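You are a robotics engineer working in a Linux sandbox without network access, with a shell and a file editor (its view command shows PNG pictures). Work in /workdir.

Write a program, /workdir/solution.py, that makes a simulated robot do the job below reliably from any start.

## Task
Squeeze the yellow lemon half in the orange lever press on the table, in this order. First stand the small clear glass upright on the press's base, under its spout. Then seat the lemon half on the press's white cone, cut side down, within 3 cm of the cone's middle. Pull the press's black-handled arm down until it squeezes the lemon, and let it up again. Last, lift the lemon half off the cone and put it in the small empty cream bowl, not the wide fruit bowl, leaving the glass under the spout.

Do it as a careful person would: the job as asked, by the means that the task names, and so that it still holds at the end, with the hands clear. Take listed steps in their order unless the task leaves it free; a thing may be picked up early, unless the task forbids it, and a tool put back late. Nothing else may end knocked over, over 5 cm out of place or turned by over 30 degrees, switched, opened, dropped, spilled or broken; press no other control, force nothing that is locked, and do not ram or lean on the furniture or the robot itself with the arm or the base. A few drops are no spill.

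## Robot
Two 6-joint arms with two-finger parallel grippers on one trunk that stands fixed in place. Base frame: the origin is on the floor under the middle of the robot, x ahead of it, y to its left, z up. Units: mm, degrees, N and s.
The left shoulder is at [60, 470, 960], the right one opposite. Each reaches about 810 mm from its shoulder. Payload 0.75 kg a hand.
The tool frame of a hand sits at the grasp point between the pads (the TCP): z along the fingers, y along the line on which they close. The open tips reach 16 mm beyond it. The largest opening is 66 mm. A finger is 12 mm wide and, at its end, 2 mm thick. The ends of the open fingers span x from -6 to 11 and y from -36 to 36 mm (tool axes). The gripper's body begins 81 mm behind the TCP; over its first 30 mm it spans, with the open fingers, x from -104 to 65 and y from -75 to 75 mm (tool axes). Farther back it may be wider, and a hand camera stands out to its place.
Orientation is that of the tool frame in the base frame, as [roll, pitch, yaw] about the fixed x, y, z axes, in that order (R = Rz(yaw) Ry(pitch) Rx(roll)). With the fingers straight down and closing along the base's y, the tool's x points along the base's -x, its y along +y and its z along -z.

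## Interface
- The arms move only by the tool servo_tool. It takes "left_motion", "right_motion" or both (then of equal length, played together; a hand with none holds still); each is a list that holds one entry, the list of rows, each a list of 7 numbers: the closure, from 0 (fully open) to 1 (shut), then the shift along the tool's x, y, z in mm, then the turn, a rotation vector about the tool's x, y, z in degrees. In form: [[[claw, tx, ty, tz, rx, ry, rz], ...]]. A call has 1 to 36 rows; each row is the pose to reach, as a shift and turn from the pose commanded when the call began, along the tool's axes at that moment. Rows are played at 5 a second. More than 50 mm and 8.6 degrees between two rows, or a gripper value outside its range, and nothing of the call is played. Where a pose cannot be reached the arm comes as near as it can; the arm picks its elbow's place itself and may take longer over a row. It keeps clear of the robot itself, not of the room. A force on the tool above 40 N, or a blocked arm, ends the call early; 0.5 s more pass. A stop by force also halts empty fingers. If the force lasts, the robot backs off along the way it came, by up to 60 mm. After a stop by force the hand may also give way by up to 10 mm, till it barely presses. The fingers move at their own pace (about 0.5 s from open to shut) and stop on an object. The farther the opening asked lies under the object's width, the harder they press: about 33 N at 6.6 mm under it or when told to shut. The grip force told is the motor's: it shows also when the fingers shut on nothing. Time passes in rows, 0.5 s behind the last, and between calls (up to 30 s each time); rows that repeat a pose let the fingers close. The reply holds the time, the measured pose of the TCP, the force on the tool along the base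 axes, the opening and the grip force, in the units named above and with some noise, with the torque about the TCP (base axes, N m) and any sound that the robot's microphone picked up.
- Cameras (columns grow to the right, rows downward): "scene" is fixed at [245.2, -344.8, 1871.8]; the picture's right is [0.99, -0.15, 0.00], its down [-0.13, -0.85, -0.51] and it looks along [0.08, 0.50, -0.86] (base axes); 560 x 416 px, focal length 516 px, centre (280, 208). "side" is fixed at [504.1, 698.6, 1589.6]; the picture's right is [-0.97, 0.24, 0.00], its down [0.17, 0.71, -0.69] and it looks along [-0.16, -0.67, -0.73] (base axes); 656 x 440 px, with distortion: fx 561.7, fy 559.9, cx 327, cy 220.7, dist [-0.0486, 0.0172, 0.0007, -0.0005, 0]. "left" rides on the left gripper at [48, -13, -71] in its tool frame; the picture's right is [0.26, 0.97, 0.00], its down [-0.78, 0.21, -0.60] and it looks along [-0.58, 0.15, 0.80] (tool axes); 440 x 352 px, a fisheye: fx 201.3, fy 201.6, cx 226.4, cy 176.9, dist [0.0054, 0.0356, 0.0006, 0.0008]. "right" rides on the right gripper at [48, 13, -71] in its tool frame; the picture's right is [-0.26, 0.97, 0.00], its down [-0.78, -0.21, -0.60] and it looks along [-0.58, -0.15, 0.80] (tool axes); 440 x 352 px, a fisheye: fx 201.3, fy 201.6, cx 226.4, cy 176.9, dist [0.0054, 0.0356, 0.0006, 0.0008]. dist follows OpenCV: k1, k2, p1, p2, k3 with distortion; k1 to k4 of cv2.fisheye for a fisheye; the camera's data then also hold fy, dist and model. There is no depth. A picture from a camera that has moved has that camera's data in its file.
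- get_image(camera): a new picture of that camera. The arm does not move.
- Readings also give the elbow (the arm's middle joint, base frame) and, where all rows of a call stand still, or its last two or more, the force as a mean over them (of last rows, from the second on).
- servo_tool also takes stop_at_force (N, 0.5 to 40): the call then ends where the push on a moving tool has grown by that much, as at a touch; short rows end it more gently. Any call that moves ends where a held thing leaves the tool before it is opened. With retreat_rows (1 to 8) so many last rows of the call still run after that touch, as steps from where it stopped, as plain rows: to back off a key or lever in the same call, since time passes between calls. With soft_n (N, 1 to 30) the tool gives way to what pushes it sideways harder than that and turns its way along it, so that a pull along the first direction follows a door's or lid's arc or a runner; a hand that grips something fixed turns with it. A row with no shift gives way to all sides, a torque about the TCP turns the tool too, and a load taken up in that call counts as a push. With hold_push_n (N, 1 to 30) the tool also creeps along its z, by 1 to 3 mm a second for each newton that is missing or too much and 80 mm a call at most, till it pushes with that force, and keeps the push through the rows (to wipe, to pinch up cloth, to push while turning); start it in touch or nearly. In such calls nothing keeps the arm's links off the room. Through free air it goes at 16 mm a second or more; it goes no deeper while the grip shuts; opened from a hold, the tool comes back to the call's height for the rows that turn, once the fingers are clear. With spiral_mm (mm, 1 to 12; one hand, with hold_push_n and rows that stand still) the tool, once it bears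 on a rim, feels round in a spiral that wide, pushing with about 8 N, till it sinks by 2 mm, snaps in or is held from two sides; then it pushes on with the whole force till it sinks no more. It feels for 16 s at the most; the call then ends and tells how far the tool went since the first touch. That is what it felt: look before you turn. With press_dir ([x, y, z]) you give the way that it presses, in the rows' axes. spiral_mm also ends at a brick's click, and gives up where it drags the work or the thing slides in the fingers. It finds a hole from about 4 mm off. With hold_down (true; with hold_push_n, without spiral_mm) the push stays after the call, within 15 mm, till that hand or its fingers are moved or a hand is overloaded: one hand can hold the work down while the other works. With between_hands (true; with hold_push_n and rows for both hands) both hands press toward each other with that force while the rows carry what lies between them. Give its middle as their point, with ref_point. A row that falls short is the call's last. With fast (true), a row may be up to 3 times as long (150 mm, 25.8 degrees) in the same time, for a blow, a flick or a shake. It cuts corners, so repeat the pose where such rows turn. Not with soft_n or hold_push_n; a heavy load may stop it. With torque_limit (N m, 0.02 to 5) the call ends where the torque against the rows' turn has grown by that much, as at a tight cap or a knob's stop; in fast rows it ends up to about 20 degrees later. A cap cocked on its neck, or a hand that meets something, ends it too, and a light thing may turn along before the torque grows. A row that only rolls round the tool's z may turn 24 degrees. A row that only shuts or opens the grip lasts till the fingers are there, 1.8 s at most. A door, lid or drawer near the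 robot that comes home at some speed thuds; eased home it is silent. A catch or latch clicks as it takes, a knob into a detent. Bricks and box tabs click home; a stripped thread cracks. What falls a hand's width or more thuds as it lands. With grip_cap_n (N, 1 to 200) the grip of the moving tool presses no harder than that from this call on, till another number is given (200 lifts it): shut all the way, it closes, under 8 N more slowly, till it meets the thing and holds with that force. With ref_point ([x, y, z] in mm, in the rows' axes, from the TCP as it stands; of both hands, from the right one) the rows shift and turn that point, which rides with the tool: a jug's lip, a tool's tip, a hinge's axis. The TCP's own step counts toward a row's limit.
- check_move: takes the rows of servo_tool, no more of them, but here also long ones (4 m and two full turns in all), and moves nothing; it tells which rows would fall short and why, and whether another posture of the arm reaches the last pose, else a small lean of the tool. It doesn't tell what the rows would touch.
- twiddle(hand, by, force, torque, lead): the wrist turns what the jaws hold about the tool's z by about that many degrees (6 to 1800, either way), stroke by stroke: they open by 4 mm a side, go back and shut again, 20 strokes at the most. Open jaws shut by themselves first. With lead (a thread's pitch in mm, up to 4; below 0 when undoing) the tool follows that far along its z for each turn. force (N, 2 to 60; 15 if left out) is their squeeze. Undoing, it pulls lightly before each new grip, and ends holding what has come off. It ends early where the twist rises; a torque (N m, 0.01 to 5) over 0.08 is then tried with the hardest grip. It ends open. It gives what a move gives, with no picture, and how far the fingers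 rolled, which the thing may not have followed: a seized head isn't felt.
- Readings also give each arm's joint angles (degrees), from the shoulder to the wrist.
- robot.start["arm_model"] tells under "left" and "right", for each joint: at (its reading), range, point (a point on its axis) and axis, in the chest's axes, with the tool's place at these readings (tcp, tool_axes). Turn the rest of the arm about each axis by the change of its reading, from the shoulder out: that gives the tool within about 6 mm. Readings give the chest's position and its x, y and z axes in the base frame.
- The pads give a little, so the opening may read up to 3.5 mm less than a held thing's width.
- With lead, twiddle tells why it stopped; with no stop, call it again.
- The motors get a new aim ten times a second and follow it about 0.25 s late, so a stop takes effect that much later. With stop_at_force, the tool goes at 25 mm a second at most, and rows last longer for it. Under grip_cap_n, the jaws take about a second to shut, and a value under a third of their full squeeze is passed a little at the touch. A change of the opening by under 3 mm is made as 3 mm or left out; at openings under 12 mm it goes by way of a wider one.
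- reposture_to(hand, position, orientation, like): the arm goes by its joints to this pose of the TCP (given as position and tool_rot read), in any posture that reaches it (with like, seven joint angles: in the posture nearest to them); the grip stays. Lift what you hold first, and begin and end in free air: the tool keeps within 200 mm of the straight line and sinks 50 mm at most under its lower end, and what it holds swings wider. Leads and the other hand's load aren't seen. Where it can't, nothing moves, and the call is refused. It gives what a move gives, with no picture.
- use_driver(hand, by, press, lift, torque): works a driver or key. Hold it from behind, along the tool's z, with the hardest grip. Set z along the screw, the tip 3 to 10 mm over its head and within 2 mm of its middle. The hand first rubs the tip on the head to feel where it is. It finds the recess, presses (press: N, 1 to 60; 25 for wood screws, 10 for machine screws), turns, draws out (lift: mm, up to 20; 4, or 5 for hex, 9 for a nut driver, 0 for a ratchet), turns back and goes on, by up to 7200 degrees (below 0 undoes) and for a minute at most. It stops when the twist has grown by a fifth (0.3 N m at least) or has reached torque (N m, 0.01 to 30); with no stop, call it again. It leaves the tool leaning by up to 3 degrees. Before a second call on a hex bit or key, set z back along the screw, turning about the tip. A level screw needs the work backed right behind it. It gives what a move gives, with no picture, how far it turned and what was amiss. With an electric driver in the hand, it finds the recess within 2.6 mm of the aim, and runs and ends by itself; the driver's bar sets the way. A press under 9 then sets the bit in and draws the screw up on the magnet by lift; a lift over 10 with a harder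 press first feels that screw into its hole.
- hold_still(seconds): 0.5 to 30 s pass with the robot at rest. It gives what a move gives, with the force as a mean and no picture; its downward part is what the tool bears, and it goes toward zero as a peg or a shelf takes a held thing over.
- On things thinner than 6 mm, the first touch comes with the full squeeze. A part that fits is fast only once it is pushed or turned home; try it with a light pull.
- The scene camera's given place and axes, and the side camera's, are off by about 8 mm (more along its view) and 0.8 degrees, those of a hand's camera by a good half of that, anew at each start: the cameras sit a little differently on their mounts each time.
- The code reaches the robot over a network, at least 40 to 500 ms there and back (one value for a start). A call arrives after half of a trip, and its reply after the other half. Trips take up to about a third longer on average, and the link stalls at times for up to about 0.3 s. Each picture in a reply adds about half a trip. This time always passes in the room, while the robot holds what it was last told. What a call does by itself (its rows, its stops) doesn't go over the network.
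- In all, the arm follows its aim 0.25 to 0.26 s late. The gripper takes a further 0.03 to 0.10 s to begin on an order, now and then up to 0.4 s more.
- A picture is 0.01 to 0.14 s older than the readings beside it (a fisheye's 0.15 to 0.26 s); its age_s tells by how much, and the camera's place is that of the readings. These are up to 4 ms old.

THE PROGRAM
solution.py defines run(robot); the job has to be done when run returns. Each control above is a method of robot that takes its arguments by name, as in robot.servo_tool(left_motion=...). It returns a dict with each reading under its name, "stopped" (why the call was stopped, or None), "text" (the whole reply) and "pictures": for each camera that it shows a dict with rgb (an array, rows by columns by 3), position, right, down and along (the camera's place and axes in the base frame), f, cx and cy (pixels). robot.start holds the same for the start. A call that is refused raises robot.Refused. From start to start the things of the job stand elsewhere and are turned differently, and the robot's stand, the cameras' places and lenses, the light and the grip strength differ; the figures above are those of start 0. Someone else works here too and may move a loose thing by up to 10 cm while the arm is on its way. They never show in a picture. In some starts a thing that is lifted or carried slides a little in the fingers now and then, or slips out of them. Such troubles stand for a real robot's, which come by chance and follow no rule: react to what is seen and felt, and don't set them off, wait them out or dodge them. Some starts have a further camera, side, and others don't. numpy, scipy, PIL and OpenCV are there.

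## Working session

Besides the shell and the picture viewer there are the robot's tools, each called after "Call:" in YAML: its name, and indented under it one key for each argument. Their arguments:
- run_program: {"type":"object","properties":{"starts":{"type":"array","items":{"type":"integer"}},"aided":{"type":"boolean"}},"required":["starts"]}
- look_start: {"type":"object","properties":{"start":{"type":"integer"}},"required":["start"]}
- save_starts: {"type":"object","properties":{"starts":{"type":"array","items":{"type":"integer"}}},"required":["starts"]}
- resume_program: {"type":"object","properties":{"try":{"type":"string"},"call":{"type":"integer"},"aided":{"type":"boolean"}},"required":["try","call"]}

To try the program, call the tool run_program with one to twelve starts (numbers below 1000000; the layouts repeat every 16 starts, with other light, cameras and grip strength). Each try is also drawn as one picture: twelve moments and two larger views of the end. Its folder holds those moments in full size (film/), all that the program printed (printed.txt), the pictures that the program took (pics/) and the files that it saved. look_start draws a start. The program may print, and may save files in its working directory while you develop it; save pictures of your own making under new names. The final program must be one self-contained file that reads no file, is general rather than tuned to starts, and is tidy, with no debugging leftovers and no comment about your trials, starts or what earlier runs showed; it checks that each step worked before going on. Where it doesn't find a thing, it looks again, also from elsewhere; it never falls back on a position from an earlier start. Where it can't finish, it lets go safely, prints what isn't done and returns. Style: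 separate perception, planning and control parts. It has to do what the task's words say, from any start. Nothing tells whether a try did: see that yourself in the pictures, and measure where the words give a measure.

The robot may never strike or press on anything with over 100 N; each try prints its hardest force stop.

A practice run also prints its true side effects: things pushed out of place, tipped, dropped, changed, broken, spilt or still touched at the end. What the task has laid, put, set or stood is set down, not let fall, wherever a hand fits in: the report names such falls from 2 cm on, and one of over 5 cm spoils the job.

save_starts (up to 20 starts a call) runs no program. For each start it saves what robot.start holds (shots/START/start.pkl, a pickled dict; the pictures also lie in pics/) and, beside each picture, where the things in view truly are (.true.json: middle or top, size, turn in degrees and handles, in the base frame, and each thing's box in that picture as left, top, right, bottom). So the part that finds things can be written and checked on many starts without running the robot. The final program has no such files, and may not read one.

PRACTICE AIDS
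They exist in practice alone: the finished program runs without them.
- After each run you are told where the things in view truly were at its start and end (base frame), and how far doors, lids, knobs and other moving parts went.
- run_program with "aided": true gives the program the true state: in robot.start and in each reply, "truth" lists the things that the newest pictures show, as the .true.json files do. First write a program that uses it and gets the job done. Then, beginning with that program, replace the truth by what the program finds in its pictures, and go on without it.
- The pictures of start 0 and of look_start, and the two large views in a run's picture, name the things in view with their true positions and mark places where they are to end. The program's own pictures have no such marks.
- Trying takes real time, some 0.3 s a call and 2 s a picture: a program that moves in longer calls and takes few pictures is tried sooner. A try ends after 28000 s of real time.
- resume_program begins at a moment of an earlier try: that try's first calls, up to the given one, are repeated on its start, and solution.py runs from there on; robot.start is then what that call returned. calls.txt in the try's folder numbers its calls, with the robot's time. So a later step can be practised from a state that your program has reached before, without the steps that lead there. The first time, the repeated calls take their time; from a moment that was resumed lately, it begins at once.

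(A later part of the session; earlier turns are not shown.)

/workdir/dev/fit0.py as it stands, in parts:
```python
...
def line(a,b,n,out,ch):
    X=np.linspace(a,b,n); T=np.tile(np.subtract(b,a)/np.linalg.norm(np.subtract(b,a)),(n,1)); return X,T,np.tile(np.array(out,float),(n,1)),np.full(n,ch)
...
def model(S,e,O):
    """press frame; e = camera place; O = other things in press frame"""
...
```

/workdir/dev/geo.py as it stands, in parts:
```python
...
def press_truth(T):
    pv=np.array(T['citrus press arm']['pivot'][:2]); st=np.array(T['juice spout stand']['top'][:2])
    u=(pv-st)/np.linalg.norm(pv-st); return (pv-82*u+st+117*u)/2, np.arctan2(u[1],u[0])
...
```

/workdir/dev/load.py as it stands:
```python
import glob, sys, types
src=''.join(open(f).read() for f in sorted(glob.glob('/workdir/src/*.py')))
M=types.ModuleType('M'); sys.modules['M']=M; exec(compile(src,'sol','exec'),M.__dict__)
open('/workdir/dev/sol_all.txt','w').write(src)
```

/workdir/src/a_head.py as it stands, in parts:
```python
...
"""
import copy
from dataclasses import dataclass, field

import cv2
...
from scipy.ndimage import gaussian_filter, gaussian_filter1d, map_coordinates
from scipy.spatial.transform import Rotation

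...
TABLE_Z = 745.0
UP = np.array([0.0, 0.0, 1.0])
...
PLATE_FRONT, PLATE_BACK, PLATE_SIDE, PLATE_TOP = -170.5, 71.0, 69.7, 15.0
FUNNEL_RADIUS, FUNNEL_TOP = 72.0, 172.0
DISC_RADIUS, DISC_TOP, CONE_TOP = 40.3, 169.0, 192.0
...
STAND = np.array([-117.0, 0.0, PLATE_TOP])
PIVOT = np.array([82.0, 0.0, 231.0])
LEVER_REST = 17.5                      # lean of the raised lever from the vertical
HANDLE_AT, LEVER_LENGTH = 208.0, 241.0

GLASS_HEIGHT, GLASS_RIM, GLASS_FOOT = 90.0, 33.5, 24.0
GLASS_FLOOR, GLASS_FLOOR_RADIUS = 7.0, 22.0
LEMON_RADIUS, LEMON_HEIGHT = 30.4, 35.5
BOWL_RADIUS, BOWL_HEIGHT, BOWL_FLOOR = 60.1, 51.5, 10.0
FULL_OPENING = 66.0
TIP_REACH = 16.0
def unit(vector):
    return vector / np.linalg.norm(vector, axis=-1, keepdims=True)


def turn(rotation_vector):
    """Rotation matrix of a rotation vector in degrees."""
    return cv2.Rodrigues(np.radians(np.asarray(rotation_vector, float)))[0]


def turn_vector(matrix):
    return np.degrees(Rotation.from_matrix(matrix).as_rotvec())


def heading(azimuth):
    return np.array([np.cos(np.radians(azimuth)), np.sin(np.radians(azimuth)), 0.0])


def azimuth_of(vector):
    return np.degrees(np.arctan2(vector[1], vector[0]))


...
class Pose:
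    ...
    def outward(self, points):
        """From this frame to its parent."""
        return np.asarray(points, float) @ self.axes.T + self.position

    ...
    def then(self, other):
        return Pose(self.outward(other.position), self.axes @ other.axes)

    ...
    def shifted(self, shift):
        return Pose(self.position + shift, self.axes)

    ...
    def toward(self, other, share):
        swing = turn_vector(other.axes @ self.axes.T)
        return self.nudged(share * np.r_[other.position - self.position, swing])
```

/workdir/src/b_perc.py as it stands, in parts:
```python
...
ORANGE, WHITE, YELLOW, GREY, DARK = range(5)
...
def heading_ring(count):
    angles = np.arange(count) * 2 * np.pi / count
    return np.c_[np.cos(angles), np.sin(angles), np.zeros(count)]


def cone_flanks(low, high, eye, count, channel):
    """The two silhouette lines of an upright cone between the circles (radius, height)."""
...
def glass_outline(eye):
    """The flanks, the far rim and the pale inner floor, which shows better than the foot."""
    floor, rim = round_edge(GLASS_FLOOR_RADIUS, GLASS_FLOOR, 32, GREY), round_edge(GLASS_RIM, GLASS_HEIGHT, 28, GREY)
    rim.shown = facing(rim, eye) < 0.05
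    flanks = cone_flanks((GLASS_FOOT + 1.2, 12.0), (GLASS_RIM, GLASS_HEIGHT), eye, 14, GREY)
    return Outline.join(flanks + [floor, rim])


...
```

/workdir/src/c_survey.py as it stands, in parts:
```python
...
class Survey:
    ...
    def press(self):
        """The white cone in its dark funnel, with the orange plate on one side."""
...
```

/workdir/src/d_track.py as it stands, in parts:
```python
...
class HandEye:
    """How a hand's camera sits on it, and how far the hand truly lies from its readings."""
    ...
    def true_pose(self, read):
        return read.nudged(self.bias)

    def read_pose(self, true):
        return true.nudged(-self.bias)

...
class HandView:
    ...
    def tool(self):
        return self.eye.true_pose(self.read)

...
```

View /workdir/v/m.png

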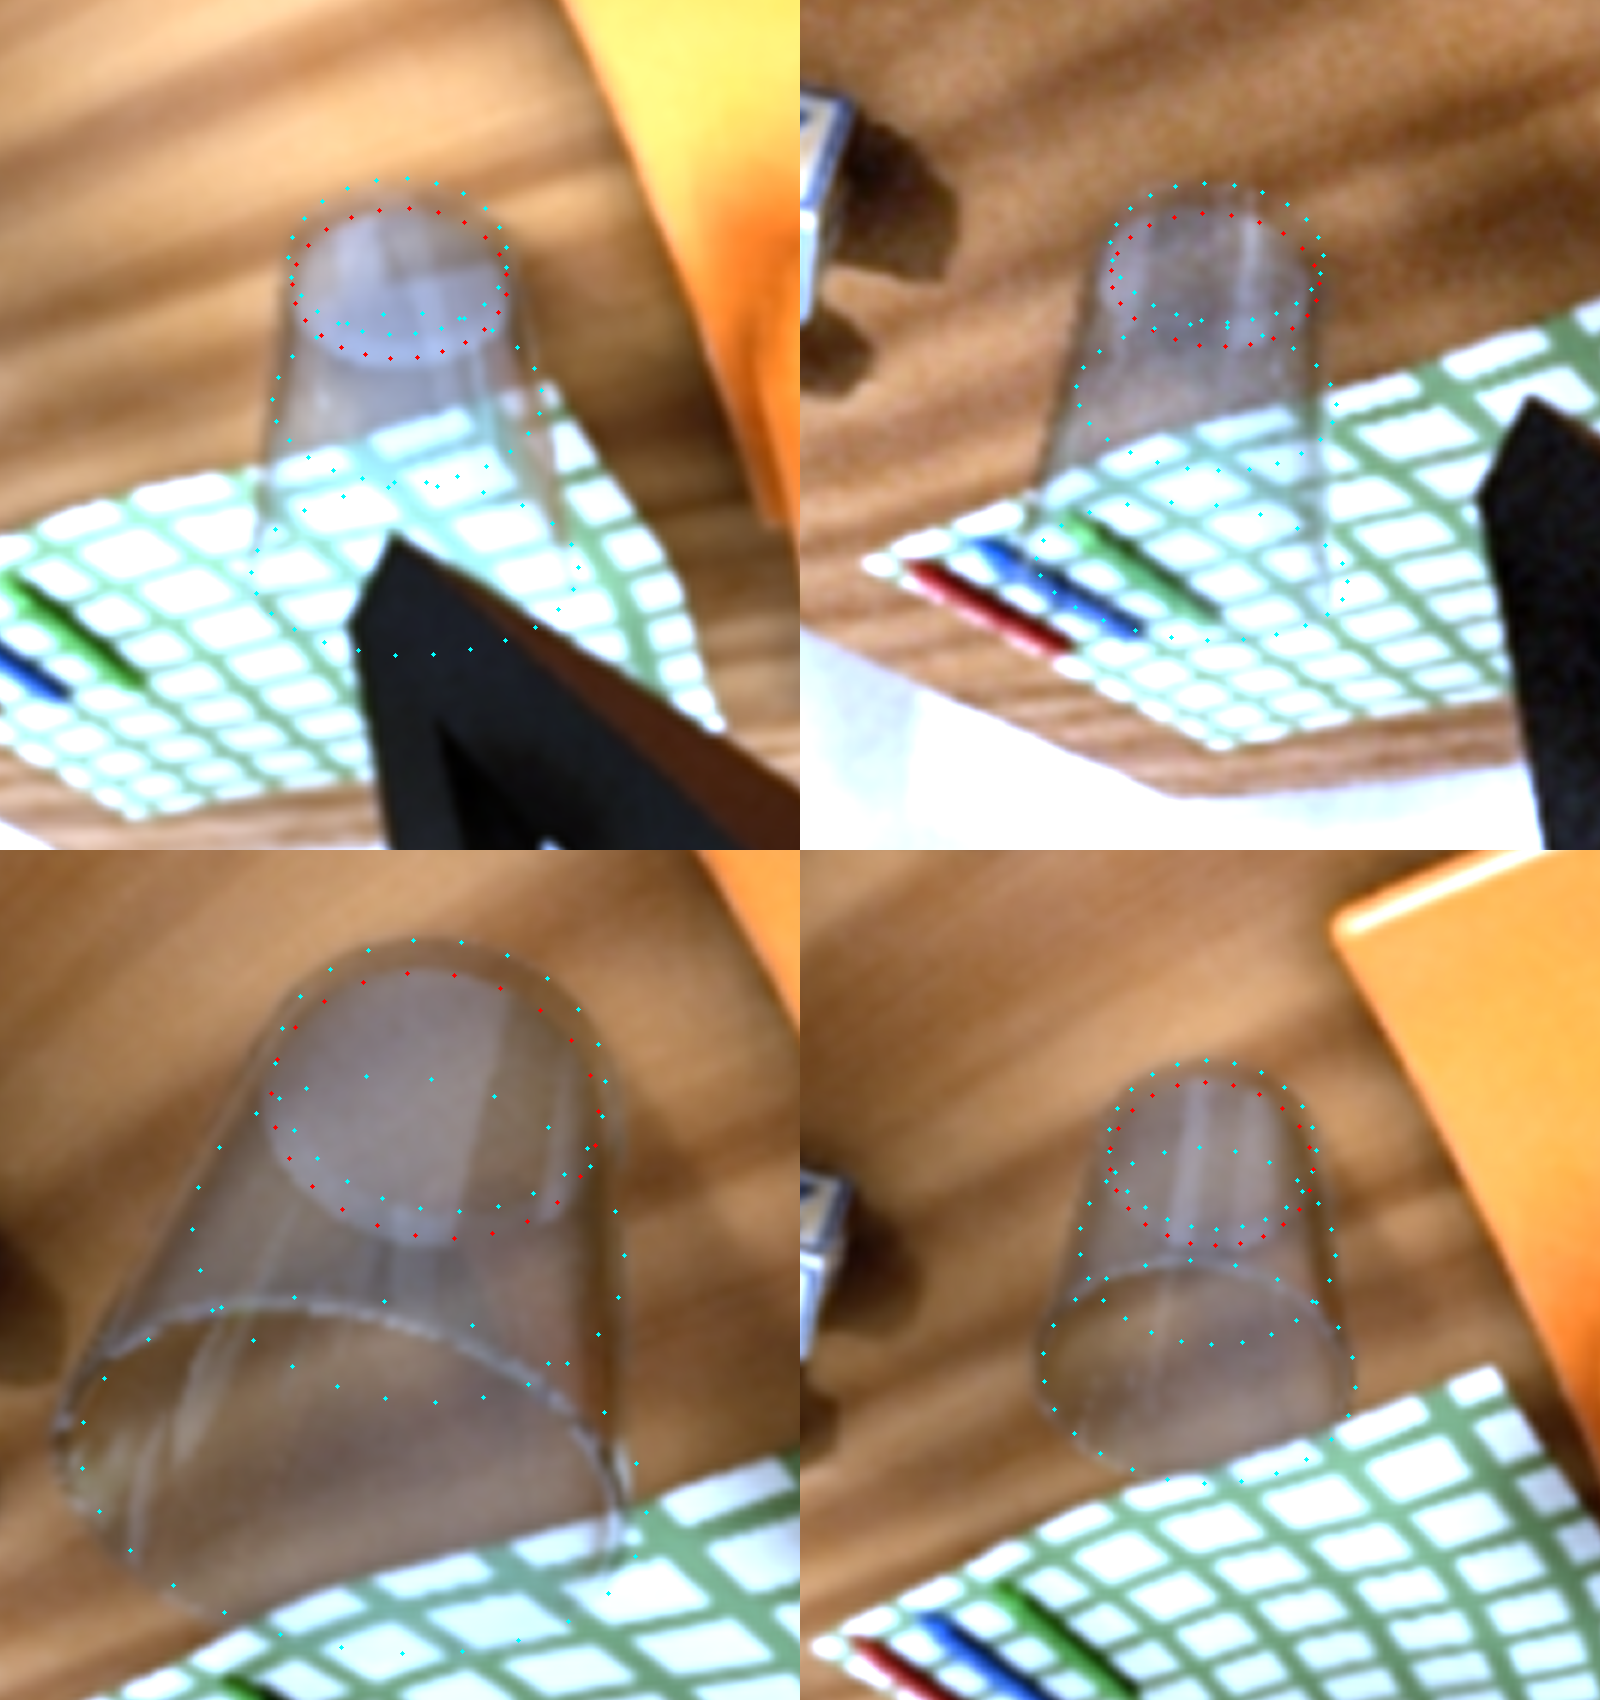

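```bash
cd /workdir; python3 - <<'E'
p='src/a_head.py'; s=open(p).read()
s=s.replace("90.0, 33.5, 24.0\nGLASS_FLOOR, GLASS_FLOOR_RADIUS = 7.0, 22.0","90.0, 33.8, 28.5\nGLASS_FLOOR, GLASS_FLOOR_RADIUS = 9.0, 26.2")
s=s.replace("from scipy.spatial.transform","from scipy.spatial import cKDTree\nfrom scipy.spatial.transform")
s=s.replace("import copy\n","import copy\nimport itertools\n")
s=s.replace("""HANDLE_AT, LEVER_LENGTH = 208.0, 241.0
""","""HANDLE_AT, LEVER_LENGTH = 208.0, 241.0
SPOUT_ROOT, SPOUT_TIP = np.array([-65.0, 0.0, 153.0]), np.array([-117.0, 0.0, 143.0])
""")
s=s.replace("""def turn_vector(matrix):
    return np.degrees(Rotation.from_matrix(matrix).as_rotvec())
""","""def turn_vector(matrix):
    return np.degrees(cv2.Rodrigues(matrix)[0].ravel())
""")
open(p,'w').write(s)
p='src/b_perc.py'; s=open(p).read()
s=s.replace("cone_flanks((GLASS_FOOT + 1.2, 12.0), (GLASS_RIM, GLASS_HEIGHT), eye, 14, GREY)","cone_flanks((GLASS_FOOT - 1, 12.0), (GLASS_RIM - 1, GLASS_HEIGHT), eye, 14, GREY)")
open(p,'w').write(s)
E
cat > src/e_plan.py <<'E'
# ======================================================================================
# Planning: the arm's kinematics and the room that it has
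# ======================================================================================

class Kinematics:
    """Joint angles: waist, rise of the upper arm, bend of the elbow, and roll, pitch and twist of the wrist."""

    LOW = np.array([-150.0, 11.0, 20.0, -166.0, 12.0, -168.0])
    HIGH = np.array([150.0, 160.0, 150.0, 166.0, 120.0, 168.0])
    MARGIN_WEIGHTS = np.array([1.0, 2.0, 0.7, 0.7, 1.0, 0.7])
    TOOL_IN_HAND = np.array([[0.0, 0.0, 1.0], [0.0, 1.0, 0.0], [-1.0, 0.0, 0.0]])

    def __init__(self, model, chest):
        points = np.array(model["point"], float)
        self.shoulder = points[1] + chest
        self.upper = np.linalg.norm(points[3] - points[1])
        self.fore = np.linalg.norm(points[5] - points[3])
        self.hand = np.linalg.norm(model["tcp"] - points[5])

    @staticmethod
    def _forearm_axes(joints):
        return turn([0, 0, joints[0]]) @ turn([0, joints[2] - joints[1], 0])

    def elbow(self, joints):
        rise = np.radians(joints[1])
        return self.shoulder + self.upper * (np.cos(rise) * heading(joints[0]) + np.sin(rise) * UP)

    def pose(self, joints):
        forearm = self._forearm_axes(joints)
        hand = forearm @ turn([joints[3], 0, 0]) @ turn([0, joints[4], 0]) @ turn([joints[5], 0, 0])
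        return Pose(self.elbow(joints) + self.fore * forearm[:, 0] + self.hand * hand[:, 0], hand @ self.TOOL_IN_HAND)

    def joints(self, pose):
        """The posture with the elbow up and the wrist pitched forward; stretched out if pose is too far."""
        reach = pose.position - self.hand * pose.axes[:, 2] - self.shoulder
        cosine = (reach @ reach - self.upper ** 2 - self.fore ** 2) / (2 * self.upper * self.fore)
        bend = np.arccos(np.clip(cosine, -1, 1))
        rise = (np.arctan2(reach[2], np.hypot(reach[0], reach[1]))
                + np.arctan2(self.fore * np.sin(bend), self.upper + self.fore * np.cos(bend)))
        arm = [azimuth_of(reach), np.degrees(rise), np.degrees(bend)]
        wrist = self._forearm_axes(arm).T @ pose.axes @ self.TOOL_IN_HAND.T
        return np.r_[arm, np.degrees([np.arctan2(wrist[1, 0], -wrist[2, 0]), np.arccos(np.clip(wrist[0, 0], -1, 1)),
                                      np.arctan2(wrist[0, 1], wrist[0, 2])])]

    def margin(self, path):
        """How far a path of postures stays from the limits; below zero it cannot be followed."""
        path = np.atleast_2d(path)
        if len(path) > 1 and np.abs(np.diff(path, axis=0)).max() > 90:
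            return -1.0
        return np.min(np.minimum(path - self.LOW, self.HIGH - path) * self.MARGIN_WEIGHTS)


@dataclass
class Layout:
    """Where the things are believed to be; glass, lemon and bowl by the middle of their undersides."""
    press: Pose
    glass: np.ndarray = None
    lemon: np.ndarray = None
    bowl: np.ndarray = None
    clutter: np.ndarray = field(default_factory=lambda: np.zeros((0, 2)))

    @property
    def stand(self):
        return self.press.outward(STAND)

    @property
    def cone(self):
        return self.press.outward(CONE_TOP * UP)

    def lever(self, lean):
        """The lever's frame at a lean from the vertical: origin at the pivot, z along the lever, y along the hinge."""
        return self.press.then(Pose(PIVOT, turn([0, -lean, 0])))


def box_distance(points, low, high):
    beyond = np.maximum(np.subtract(low, points), np.subtract(points, high))
    return np.linalg.norm(np.maximum(beyond, 0), axis=-1) + np.minimum(beyond.max(-1), 0)


def drum_distance(points, foot, radius, height):
    offset = points - foot
    return box_distance(np.stack([np.hypot(offset[..., 0], offset[..., 1]), offset[..., 2]], -1),
                        [-radius, 0], [radius, height])


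def rod_distance(points, start, end, radius):
    along = end - start
    share = np.clip((points - start) @ along / (along @ along), 0, 1)
    return np.linalg.norm(points - start - share[..., None] * along, axis=-1) - radius


class Room:
    """Distances to the things of a layout, except those that a move is meant to touch."""

    PLATFORM = [-400.0, -900.0, 785.0], [185.0, 900.0, 835.0]
    CLUTTER_HEIGHT = 42.0

    def __init__(self, layout, ignore=()):
        self.layout, self.ignore = layout, ignore
        self.clutter = cKDTree(layout.clutter) if len(layout.clutter) else None

    def distances(self, points, platform_shift=0.0):
        layout = self.layout
        local, lever = layout.press.inward(points), layout.lever(LEVER_REST).inward(points)
        parts = {
            "table": lambda: points[..., 2] - TABLE_Z,
            "platform": lambda: box_distance(points - platform_shift, *self.PLATFORM),
            "plate": lambda: box_distance(local, [PLATE_FRONT, -PLATE_SIDE, 0], [PLATE_BACK, PLATE_SIDE, PLATE_TOP]),
            "body": lambda: drum_distance(local, 0, 61, 150),
            "funnel": lambda: drum_distance(local, 150 * UP, FUNNEL_RADIUS, FUNNEL_TOP - 150),
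            "cone": lambda: drum_distance(local, DISC_TOP * UP, 26, CONE_TOP - DISC_TOP),
            "spout": lambda: rod_distance(local, SPOUT_ROOT, SPOUT_TIP, 7.5),
            "post": lambda: rod_distance(local, PIVOT * [1, 0, 0], PIVOT, 18),
            "lever": lambda: np.minimum(rod_distance(lever, 0 * UP, LEVER_LENGTH * UP, 11),
                                        box_distance(lever, [-26, -24, 58], [0, 24, 108]))}
        if layout.glass is not None:
            parts["glass"] = lambda: drum_distance(points, layout.glass, GLASS_RIM, GLASS_HEIGHT)
        if layout.lemon is not None:
            parts["lemon"] = lambda: drum_distance(points, layout.lemon, LEMON_RADIUS, LEMON_HEIGHT)
        if layout.bowl is not None:
            parts["bowl"] = lambda: drum_distance(points, layout.bowl, BOWL_RADIUS, BOWL_HEIGHT)
        return np.min([distance() for name, distance in parts.items() if name not in self.ignore], 0)

    def clutter_distance(self, points):
        above = points[..., 2] - TABLE_Z - self.CLUTTER_HEIGHT
        low = above < 20
        if self.clutter is None or not low.any():
            return np.inf
        return np.min(np.maximum(self.clutter.query(points[low][:, :2])[0] - 5, above[low]))


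def box_points(low, high, step):
    """Points on the faces of a box."""
    axes = [np.linspace(a, b, int(np.ceil((b - a) / step)) + 1) for a, b in zip(low, high)]
    points = np.array(list(itertools.product(*axes)))
    return points[np.any((points == low) | (points == high), 1)]


GRIPPER_BODY = np.r_[box_points([-50, -75, -111], [30, 75, -81], 30), box_points([30, -35, -105], [65, 35, -70], 35),
                     box_points([-112, -25, -135], [-50, 25, -93], 22)]


def hand_points(opening):
    """Points on the wedge-shaped fingers and the gripper's body, in the tool's frame."""
    back, across, out, side = (grid.ravel() for grid in np.meshgrid(
        [0.0, 10, 20, 31, 42, 54, 66, 80], [0, 1], [0, 0.5, 1], [-1, 1]))
    x = np.where(across, 7 + 0.17 * back, -4 - 0.13 * back)
    y = side * (opening / 2 + out * np.minimum(2 + 0.62 * back, 40))
    return np.r_[np.c_[x, y, TIP_REACH - back], GRIPPER_BODY]


def tool_axes(azimuth, tilt):
    """Fingers that lean by tilt from straight down toward azimuth, and close along a level line."""
    return turn([0, 0, azimuth]) @ turn([0, -tilt, 0]) @ np.diag([-1.0, 1.0, -1.0])


def straight_way(poses, step=22.0, swing=5.0):
    """Poses at short steps along the straight lines through the given ones."""
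    way = [poses[0]]
    for start, end in zip(poses, poses[1:]):
        count = int(max(np.linalg.norm(end.position - start.position) / step,
                        np.linalg.norm(turn_vector(end.axes @ start.axes.T)) / swing)) + 1
        way += [start.toward(end, (k + 1) / count) for k in range(count)]
    return way


class Reach:
    """Judges and finds ways for one arm; all poses are true ones."""

    ENOUGH_CLEARANCE, ENOUGH_MARGIN = 22.0, 14.0

    def __init__(self, kinematics, eye):
        self.kinematics, self.eye = kinematics, eye

    def joints(self, pose):
        return self.kinematics.joints(self.eye.read_pose(pose))

    def pose(self, joints):
        return self.eye.true_pose(self.kinematics.pose(joints))

    def clearance(self, path, room, points):
        """The least distance of the arm from the room and from its clutter, along a path of postures."""
        shift, spots, links = self.eye.bias[:3], [], []
        for joints in path:
            pose = self.pose(joints)
            wrist = pose.outward(-self.kinematics.hand * UP)
            spots.append(pose.outward(points))
            links.append(np.r_[np.linspace(pose.outward(-135 * UP), wrist, 3),
                               np.linspace(wrist, self.kinematics.elbow(joints) + shift, 8)])
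        spots = np.array(spots)
        return (min(room.distances(spots, shift).min(), room.distances(np.array(links), shift).min() - 37),
                room.clutter_distance(spots))

    def merit(self, poses, room, points):
        """How well the arm can follow straight lines through poses, from 0 to 1; below 0 it cannot."""
        if self.kinematics.margin([self.joints(pose) for pose in poses[:1]]) < 0:
            return -1.0
        path = [self.joints(pose) for pose in straight_way(poses, 30.0, 12.0)]
        margin = min(self.kinematics.margin(path) / self.ENOUGH_MARGIN, 1.0)
        if margin < 0:
            return -1.0
        clearance, clutter = self.clearance(path, room, points)
        if clearance < 0:
            return -1.0
        return (min(clearance / self.ENOUGH_CLEARANCE, 1.0) ** 0.6 * margin ** 0.3
                * np.interp(clutter, [-15, 12], [0.5, 1.0]))

    def joint_way(self, postures):
        """Postures at short steps along the lines in joint space through the given ones."""
        way = [postures[0]]
        for start, end in zip(postures, postures[1:]):
            count = int(np.max(np.abs(end - start) / [3.0, 3.0, 4.0, 8.0, 5.0, 8.0])) + 1
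            way += list(np.linspace(start, end, count + 1)[1:])
        return way

    def _stopovers(self, pose):
        """Postures above pose and drawn back from it, where a way may turn."""
        inward = unit((self.kinematics.shoulder - pose.position) * [1, 1, 0])
        shifts = [rise * UP + back * way for rise, back, way in (
            (70, 0, inward), (0, 90, inward), (60, 70, -heading(0)), (150, 60, inward), (200, 170, inward))]
        postures = [self.joints(pose.shifted(shift)) for shift in shifts]
        return [joints for joints in postures if self.kinematics.margin(joints) > 0]

    def free_way(self, start, goal, room, points):
        """The shortest way of postures from start to goal that keeps clear of the room, or None."""
        end = self.joints(goal)
        cramped = min(self.clearance([joints], room, points)[0] for joints in (start, end))
        wanted = min(0.8 * cramped, cramped - 2, 30.0)
        routes = [[start] + leave + arrive + [end]
                  for leave in [[]] + [[joints] for joints in self._stopovers(self.pose(start))]
                  for arrive in [[]] + [[joints] for joints in self._stopovers(goal)]]
        best = -np.inf, None
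        for way in sorted(map(self.joint_way, routes), key=len):
            clearance, clutter = self.clearance(way, room, points)
            if clearance >= wanted and clutter > 0:
                return way
            best = max(best, (clearance, way), key=lambda entry: entry[0])
        return best[1] if best[0] > min(cramped - 4, 8.0) else None


E
cat > src/f_grasp.py <<'E'
# ======================================================================================
# Planning: how to take hold of each thing and where to let it go
# ======================================================================================

PINCH_OPENING = 30.0
AZIMUTHS = np.arange(-130.0, 131.0, 10.0)


def best_of(options, merit):
    """The option of the highest merit with that merit; None and -1 if no option is possible."""
    rated = max(((merit(option), k, option) for k, option in enumerate(options)), default=(-1.0, 0, None))
    return (rated[2], rated[0]) if rated[0] > 0 else (None, -1.0)


def backed(pose, back, rise=0.0):
    """Pose drawn back level against the fingers' direction, and raised."""
    return pose.shifted(rise * UP - back * np.cross(pose.axes[:, 1], UP))


@dataclass
class Grasp:
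    """The tool's pose relative to the middle of an upright thing's underside, for the azimuth 0."""
    tool: Pose
    tilt: float

    def at(self, place, azimuth):
        return Pose(place, turn(azimuth * UP)).then(self.tool)


def rim_grasp(tilt, side):
    """A pinch on the glass's wall, with the pads leaning as the wall does."""
    lean = np.degrees(np.arctan2(GLASS_RIM - GLASS_FOOT, GLASS_HEIGHT))
    position = np.array([-4 * np.sin(np.radians(tilt)), side * (GLASS_RIM - 2), GLASS_HEIGHT - 8])
    return Grasp(Pose(position, turn([-side * lean, 0, 0]) @ tool_axes(0, tilt)), tilt)


def dome_grasp(tilt, gap=2.0):
    """A grip across the lemon's widest part, with the fingertips gap above its cut face."""
    axes = tool_axes(0, tilt)
    lowest_corner = axes @ [7.0, 0.0, TIP_REACH]
    return Grasp(Pose(np.array([3.0, 0.0, gap]) - lowest_corner, axes), tilt)


def glass_points(grasp):
    ring = heading_ring(12)
    return grasp.tool.inward(np.r_[GLASS_FOOT * ring, 31 * ring + 45 * UP, GLASS_RIM * ring + GLASS_HEIGHT * UP])


def glass_pick_way(grasp, place, azimuth):
    """From where the hand looks at the glass, by a place right above the rim, to the pinch."""
    pinch = grasp.at(place, azimuth)
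    return [backed(pinch, 70, 80), backed(pinch, 12, 45), pinch]


def glass_carry_way(grasp, layout, start, azimuth, lift):
    """From start low over the table to the plate's front, and from there in under the spout."""
    entry = layout.stand - 45 * layout.press.axes[:, 0]
    lifted = start.shifted((TABLE_Z + lift + grasp.tool.position[2] - start.position[2]) * UP)
    return [lifted, grasp.at(entry + (lift - PLATE_TOP) * UP, azimuth),
            grasp.at(entry + 11 * UP, azimuth), grasp.at(layout.stand + 11 * UP, azimuth)]


def plan_glass(reach, layout):
    """The merit, grasp and azimuth for taking the glass so that it can be stood under the spout."""
    room, points = Room(layout, ("glass",)), hand_points(PINCH_OPENING)
    best = -1.0, None, None
    for tilt, side in itertools.product((30, 38, 22, 46), (-1, 1)):
        grasp = rim_grasp(tilt, side)
        picks = sorted(((reach.merit(glass_pick_way(grasp, layout.glass, azimuth), room, points), azimuth)
                        for azimuth in AZIMUTHS), reverse=True)
        for pick_merit, azimuth in picks[:6]:
            if pick_merit > max(best[0], 0):
                merit = min(pick_merit, plan_glass_carry(reach, layout, grasp, grasp.at(layout.glass, azimuth))[0])
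                best = max(best, (merit, grasp, azimuth), key=lambda plan: plan[0])
    return best


def plan_glass_carry(reach, layout, grasp, start):
    """The merit, the way and the last azimuth for carrying the glass from start to above its stand."""
    room = Room(layout, ("glass", "table", "plate"))
    points = np.r_[hand_points(4.0), glass_points(grasp)]
    first = azimuth_of(np.cross(start.axes[:, 1], UP))

    def merit(option):
        azimuth, lift = option
        standing = grasp.at(layout.stand, azimuth)
        leaving = reach.merit([standing, standing.then(Pose(-60 * UP))], room, hand_points(16.0))
        if leaving < 0:
            return leaving
        carrying = reach.merit(glass_carry_way(grasp, layout, start, azimuth, lift), room, points)
        return min(leaving, carrying) * (1 - abs(azimuth - first) / 900) * (1 - (lift - 27) / 150)
    option, rating = best_of(itertools.product(AZIMUTHS[np.abs(AZIMUTHS - first) < 75], (27.0, 52.0)), merit)
    if option is None:
        return rating, None, None
    return rating, glass_carry_way(grasp, layout, start, *option), option[0]


def lemon_pick_way(grasp, place, azimuth):
    grip = grasp.at(place, azimuth)
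    return [backed(grip, 55, 85), backed(grip, 22, 32), grip]


def lemon_seat_way(grasp, layout, azimuth):
    seated = grasp.at(layout.cone, azimuth)
    return [backed(seated, 75, 40), backed(seated, 8, 16), seated]


def plan_lemon_seat(reach, layout, grasp):
    room, points = Room(layout, ("lemon", "cone", "funnel")), hand_points(FULL_OPENING)
    return best_of(AZIMUTHS, lambda azimuth: reach.merit(lemon_seat_way(grasp, layout, azimuth), room, points))


def plan_lemon(reach, layout):
    """The merit, grasp and azimuth for taking the lemon so that it can be seated on the cone."""
    room, points = Room(layout, ("lemon", "table")), hand_points(FULL_OPENING)
    best = -1.0, None, None
    for tilt in (52, 48, 56, 44):
        grasp = dome_grasp(tilt)
        azimuth, merit = best_of(np.arange(-130.0, 131.0, 5.0), lambda azimuth: reach.merit(
            lemon_pick_way(grasp, layout.lemon, azimuth), room, points))
        merit = min(merit, plan_lemon_seat(reach, layout, grasp)[1])
        best = max(best, (merit, grasp, azimuth), key=lambda plan: plan[0])
    return best


def handle_grip(swing, slant, flip):
    """The tool's pose on the handle in the lever's frame; it comes from the side, swung to the front and slanted up."""
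    along = turn(swing * UP) @ turn([slant, 0, 0]) @ [0.0, -1.0, 0.0]
    closing = flip * unit(np.cross(UP, along))
    return Pose(HANDLE_AT * UP + 6 * along, np.c_[np.cross(closing, along), closing, along])


def plan_lever(reach, layout, last_lean=95.0):
    """The grip on the handle with which the arm can follow the whole stroke, and its merit."""
    points = hand_points(FULL_OPENING)

    def merit(grip):
        stroke = [layout.lever(lean).then(grip) for lean in np.linspace(LEVER_REST, last_lean, 7)]
        return reach.merit([stroke[0].then(Pose(-65 * UP))] + stroke, Room(layout, ("lever",)), points)
    return best_of([handle_grip(*option) for option in itertools.product(
        np.arange(0, 61, 10), np.arange(0, 51, 10), (-1, 1))], merit)


E
cd dev; cat > t13.py <<'E'
from geo import start, tile, Rot, press_truth
import numpy as np, pickle, sys, time
from load import M
np.set_printoptions(precision=0,suppress=True,linewidth=200)
def rd(r,h): return M.Pose(np.array(r[h+'_position'],float),Rot.from_euler('xyz',r[h+'_tool_rot'],degrees=True).as_matrix())
def setup(s):
    st,T=start(s); c,a=press_truth(T); f=lambda n:np.r_[T[n]['centre'][:2],745.]
    lay=M.Layout(M.Pose(np.r_[c,745.],M.turn([0,0,np.degrees(a)])),f('juice glass'),f('lemon half'),f('dessert bowl'))
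    R={h:M.Reach(M.Kinematics(st['arm_model'][h],np.array(st['chest position'])),M.HandEye(rd(st,h),st['pictures'][h])) for h in ('left','right')}
    return st,lay,R
if __name__=='__main__':
  for s in map(int,sys.argv[1:]):
    st,lay,R=setup(s); t=time.time(); o=f'{s}'
    for h in R:
        m,g,az=M.plan_glass(R[h],lay)
        if m>0: c=M.plan_glass_carry(R[h],lay,g,g.at(lay.glass,az)); o+=f' {h[0]} {m:.2f} t{g.tilt} s{np.sign(g.tool.position[1]):.0f} az{az:.0f}>{c[2]:.0f} z{c[1][0].position[2]:.0f}'
    o+=f' [{time.time()-t:.1f}s]'; lay.glass=lay.stand; r=R['left']
    m,g,az=M.plan_lemon(r,lay)
    if m>0: c=M.plan_lemon_seat(r,lay,g); o+=f' | lemon {m:.2f} t{g.tilt} az{az:.0f}>{c[0]:.0f} ({c[1]:.2f}) {r.joints(g.at(lay.lemon,az))}'
    lay.lemon=lay.cone; g,m=M.plan_lever(r,lay)
    if g: o+=f' | lever {m:.2f} z{g.axes[:,2]*100} x{g.axes[2,0]:.0f} {r.joints(lay.lever(17.5).then(g))} {r.joints(lay.lever(95).then(g))}'
    print(o,f'[{time.time()-t:.1f}s]')
E
python3 t13.py $(seq 0 15)
```

```text
0 l 0.62 t46 s1 az-10>-10 z854 r 0.57 t46 s1 az100>100 z854 [18.6s] | lemon 0.35 t44 az-95>0 (0.91) [-58.  34.  82. -81.  25. 108.] | lever 0.69 z[  0. -94. -34.] x1 [-24.  56.  52. -66.  64. -87.] [ -38.   57.  120. -145.   68.   79.] [19.8s]
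1 l 0.62 t46 s1 az20>20 z854 r 0.60 t46 s-1 az10>40 z854 [13.8s] | lemon 1.00 t52 az-85>30 (1.00) [ -56.   35.   93. -122.   27.  144.] | lever 0.68 z[  0. -94. -34.] x1 [-16.  48.  39. -67.  73. -88.] [ -26.   56.  116. -132.   71.   73.] [15.0s]
2 l 0.62 t46 s-1 az-10>-10 z854 r 0.31 t46 s1 az80>70 z854 [12.6s] | lemon 1.00 t52 az-95>20 (1.00) [ -50.   38.   99. -109.   36.  145.] | lever 0.38 z[ 56. -32. -77.] x-1 [-33.  48.  29.  15.  55.  -6.] [ -45.   30.   95.  160.  106. -130.] [13.7s]
3 l 0.62 t46 s1 az30>30 z854 r 0.62 t46 s1 az90>90 z854 [16.2s] | lemon 1.00 t52 az-95>20 (1.00) [ -49.   39.  102. -110.   37.  147.] | lever 0.52 z[   0. -100.    0.] x1 [-16.  37.  30. -88.  76. -79.] [ -21.   47.   96. -105.   77.   56.] [17.4s]
4 l 0.62 t46 s1 az0>0 z854 r 0.62 t46 s-1 az10>10 z854 [17.4s] | lemon 0.92 t56 az-80>20 (1.00) [ -59.   31.   84. -135.   25.  150.] | lever 0.65 z[  0. -98. -17.] x1 [-20.  44.  38. -78.  71. -82.] [ -28.   52.  107. -121.   71.   65.] [18.6s]
5 l 0.62 t46 s1 az0>0 z854 r 0.62 t46 s1 az90>90 z854 [15.1s] | lemon 0.93 t52 az-95>20 (1.00) [-64.  16.  49. -69.  26.  87.] | lever 0.62 z[   0. -100.    0.] x1 [-19.  41.  39. -89.  71. -75.] [ -26.   48.   98. -111.   73.   58.] [16.2s]
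6 r 0.59 t46 s1 az90>90 z854 [8.6s] | lemon 0.93 t48 az-90>10 (1.00) [-65.  17.  47. -53.  23.  68.] | lever 0.65 z[  0. -98. -17.] x1 [-26.  44.  38. -76.  64. -84.] [ -37.   51.  105. -130.   66.   68.] [9.4s]
7 l 0.62 t46 s1 az20>20 z854 r 0.46 t46 s1 az90>80 z854 [16.0s] | lemon 0.42 t44 az-75>0 (0.91) [ -56.   45.  108. -139.   21.  155.] | lever 0.69 z[  0. -94. -34.] x1 [-12.  63.  62. -70.  74. -78.] [ -20.   62.  130. -129.   78.   78.] [17.3s]
8 l 0.62 t46 s1 az10>10 z854 r 0.60 t46 s-1 az10>40 z854 [16.2s] | lemon 0.87 t52 az-75>30 (1.00) [ -56.   35.   91. -136.   22.  151.] | lever 0.68 z[  0. -94. -34.] x1 [-16.  48.  39. -67.  73. -88.] [ -26.   56.  116. -132.   71.   73.] [17.4s]
9 l 0.61 t46 s1 az-20>0 z854 r 0.62 t46 s1 az90>90 z854 [12.2s] | lemon 0.56 t48 az-75>20 (1.00) [ -54.   42.  104. -140.   24.  156.] | lever 0.62 z[   0. -100.    0.] x1 [-19.  41.  39. -89.  71. -75.] [ -26.   48.   98. -111.   73.   58.] [13.4s]
10 l 0.62 t46 s1 az-10>0 z854 r 0.49 t46 s1 az80>70 z854 [9.7s] | lemon 1.00 t52 az-90>20 (1.00) [ -47.   37.   98. -110.   35.  144.] | lever 0.40 z[ 56. -32. -77.] x-1 [-34.  47.  28.  17.  56.  -9.] [ -47.   29.   93.  157.  105. -128.] [10.8s]
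11 l 0.24 t46 s1 az-40>0 z879 r 0.34 t38 s-1 az90>50 z879 [9.2s] | lemon 0.55 t44 az5>0 (0.91) [ -67.   18.   47.   51.   58. -100.] | lever 0.62 z[   0. -100.    0.] x1 [-19.  41.  39. -89.  71. -75.] [ -26.   48.   98. -111.   73.   58.] [10.2s]
12 l 0.47 t46 s-1 az-50>20 z854 r 0.43 t38 s1 az130>80 z854 [14.7s] | lemon 0.78 t48 az10>20 (1.00) [ -73.   18.   50.   55.   64. -111.] | lever 0.62 z[   0. -100.    0.] x1 [-19.  41.  39. -89.  71. -75.] [ -26.   48.   98. -111.   73.   58.] [15.7s]
13 l 0.62 t46 s-1 az-20>-20 z854 r 0.60 t46 s-1 az10>40 z854 [13.9s] | lemon 1.00 t48 az-90>30 (1.00) [ -52.   42.  104. -115.   30.  146.] | lever 0.68 z[  0. -94. -34.] x1 [-16.  48.  39. -67.  72. -88.] [ -26.   56.  116. -132.   71.   73.] [15.0s]
14 l 0.62 t46 s1 az30>30 z854 [17.7s] | lemon 1.00 t52 az-115>40 (1.00) [-32.  40. 104. -77.  53. 148.] | lever 0.47 z[ 38. -66. -64.] x1 [ -10.   51.   37.  -47.   65. -107.] [ -10.   40.  112. -137.  103.   60.] [18.9s]
15 l 0.62 t46 s1 az0>0 z854 r 0.60 t46 s-1 az10>40 z854 [12.9s] | lemon 0.91 t44 az-90>0 (0.91) [ -46.   46.  112. -109.   31.  146.] | lever 0.68 z[  0. -94. -34.] x1 [-16.  48.  39. -67.  72. -88.] [ -26.   56.  116. -132.   71.   73.] [14.7s]
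```

```bash
cd /workdir/dev; cat > t14.py <<'E'
from t13 import *
ALL="table platform plate body funnel cone spout post lever glass lemon bowl".split()
def why(r,lay,poses,pts,ign=()):
    path=[r.joints(p) for p in M.straight_way(poses,30,12)]
    return round(r.kinematics.margin(path)),{n:round(c) for n in ALL if n not in ign and (c:=r.clearance(path,M.Room(lay,[a for a in ALL if a!=n]),pts)[0])<24}
if __name__=='__main__':
  for s in (0,1,9,11,12):
    st,lay,R=setup(s); r=R['left']; m,g,az=M.plan_glass(r,lay); c=M.plan_glass_carry(r,lay,g,g.at(lay.glass,az)); sp=g.at(lay.stand,c[2])
    print(s,'pick',why(r,lay,M.glass_pick_way(g,lay.glass,az),M.hand_points(30),['glass']),'carry',why(r,lay,c[1],np.r_[M.hand_points(4),M.glass_points(g)],['glass','table','plate']),'leave',why(r,lay,[sp,sp.then(M.Pose(-60*M.UP))],M.hand_points(16),['glass']))
    lay.glass=lay.stand; m,g,az=M.plan_lemon(r,lay); print('  lemon',why(r,lay,M.lemon_pick_way(g,lay.lemon,az),M.hand_points(66),['lemon']))
    lay.lemon=lay.cone; g,m=M.plan_lever(r,lay); stroke=[lay.lever(l).then(g) for l in np.linspace(17.5,95,7)]; print('  lever',why(r,lay,stroke,M.hand_points(66),['lever']))
E
python3 t14.py
```

```text
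0 pick (21, {}) carry (20, {'body': 23, 'spout': 10}) leave (20, {'spout': 17})
  lemon (13, {'table': 2, 'plate': 9, 'spout': 11, 'glass': 4})
  lever (14, {'spout': 12})
1 pick (24, {}) carry (24, {'body': 23, 'spout': 10}) leave (29, {'spout': 17})
  lemon (15, {'table': 2})
  lever (13, {'spout': 12})
9 pick (16, {}) carry (16, {'body': 22, 'spout': 10}) leave (25, {'spout': 17})
  lemon (8, {'table': 2, 'plate': 11, 'glass': 17})
  lever (13, {'spout': 10})
11 pick (11, {'funnel': 21}) carry (9, {'body': 22, 'funnel': 20, 'spout': 4, 'lemon': 16}) leave (25, {'spout': 17})
  lemon (13, {'table': 2, 'plate': 8})
  lever (13, {'spout': 10})
12 pick (8, {}) carry (12, {'body': 23, 'spout': 10, 'lemon': 8}) leave (30, {'spout': 17})
  lemon (14, {'table': 2, 'platform': 21, 'plate': 14})
  lever (13, {'spout': 10})
```

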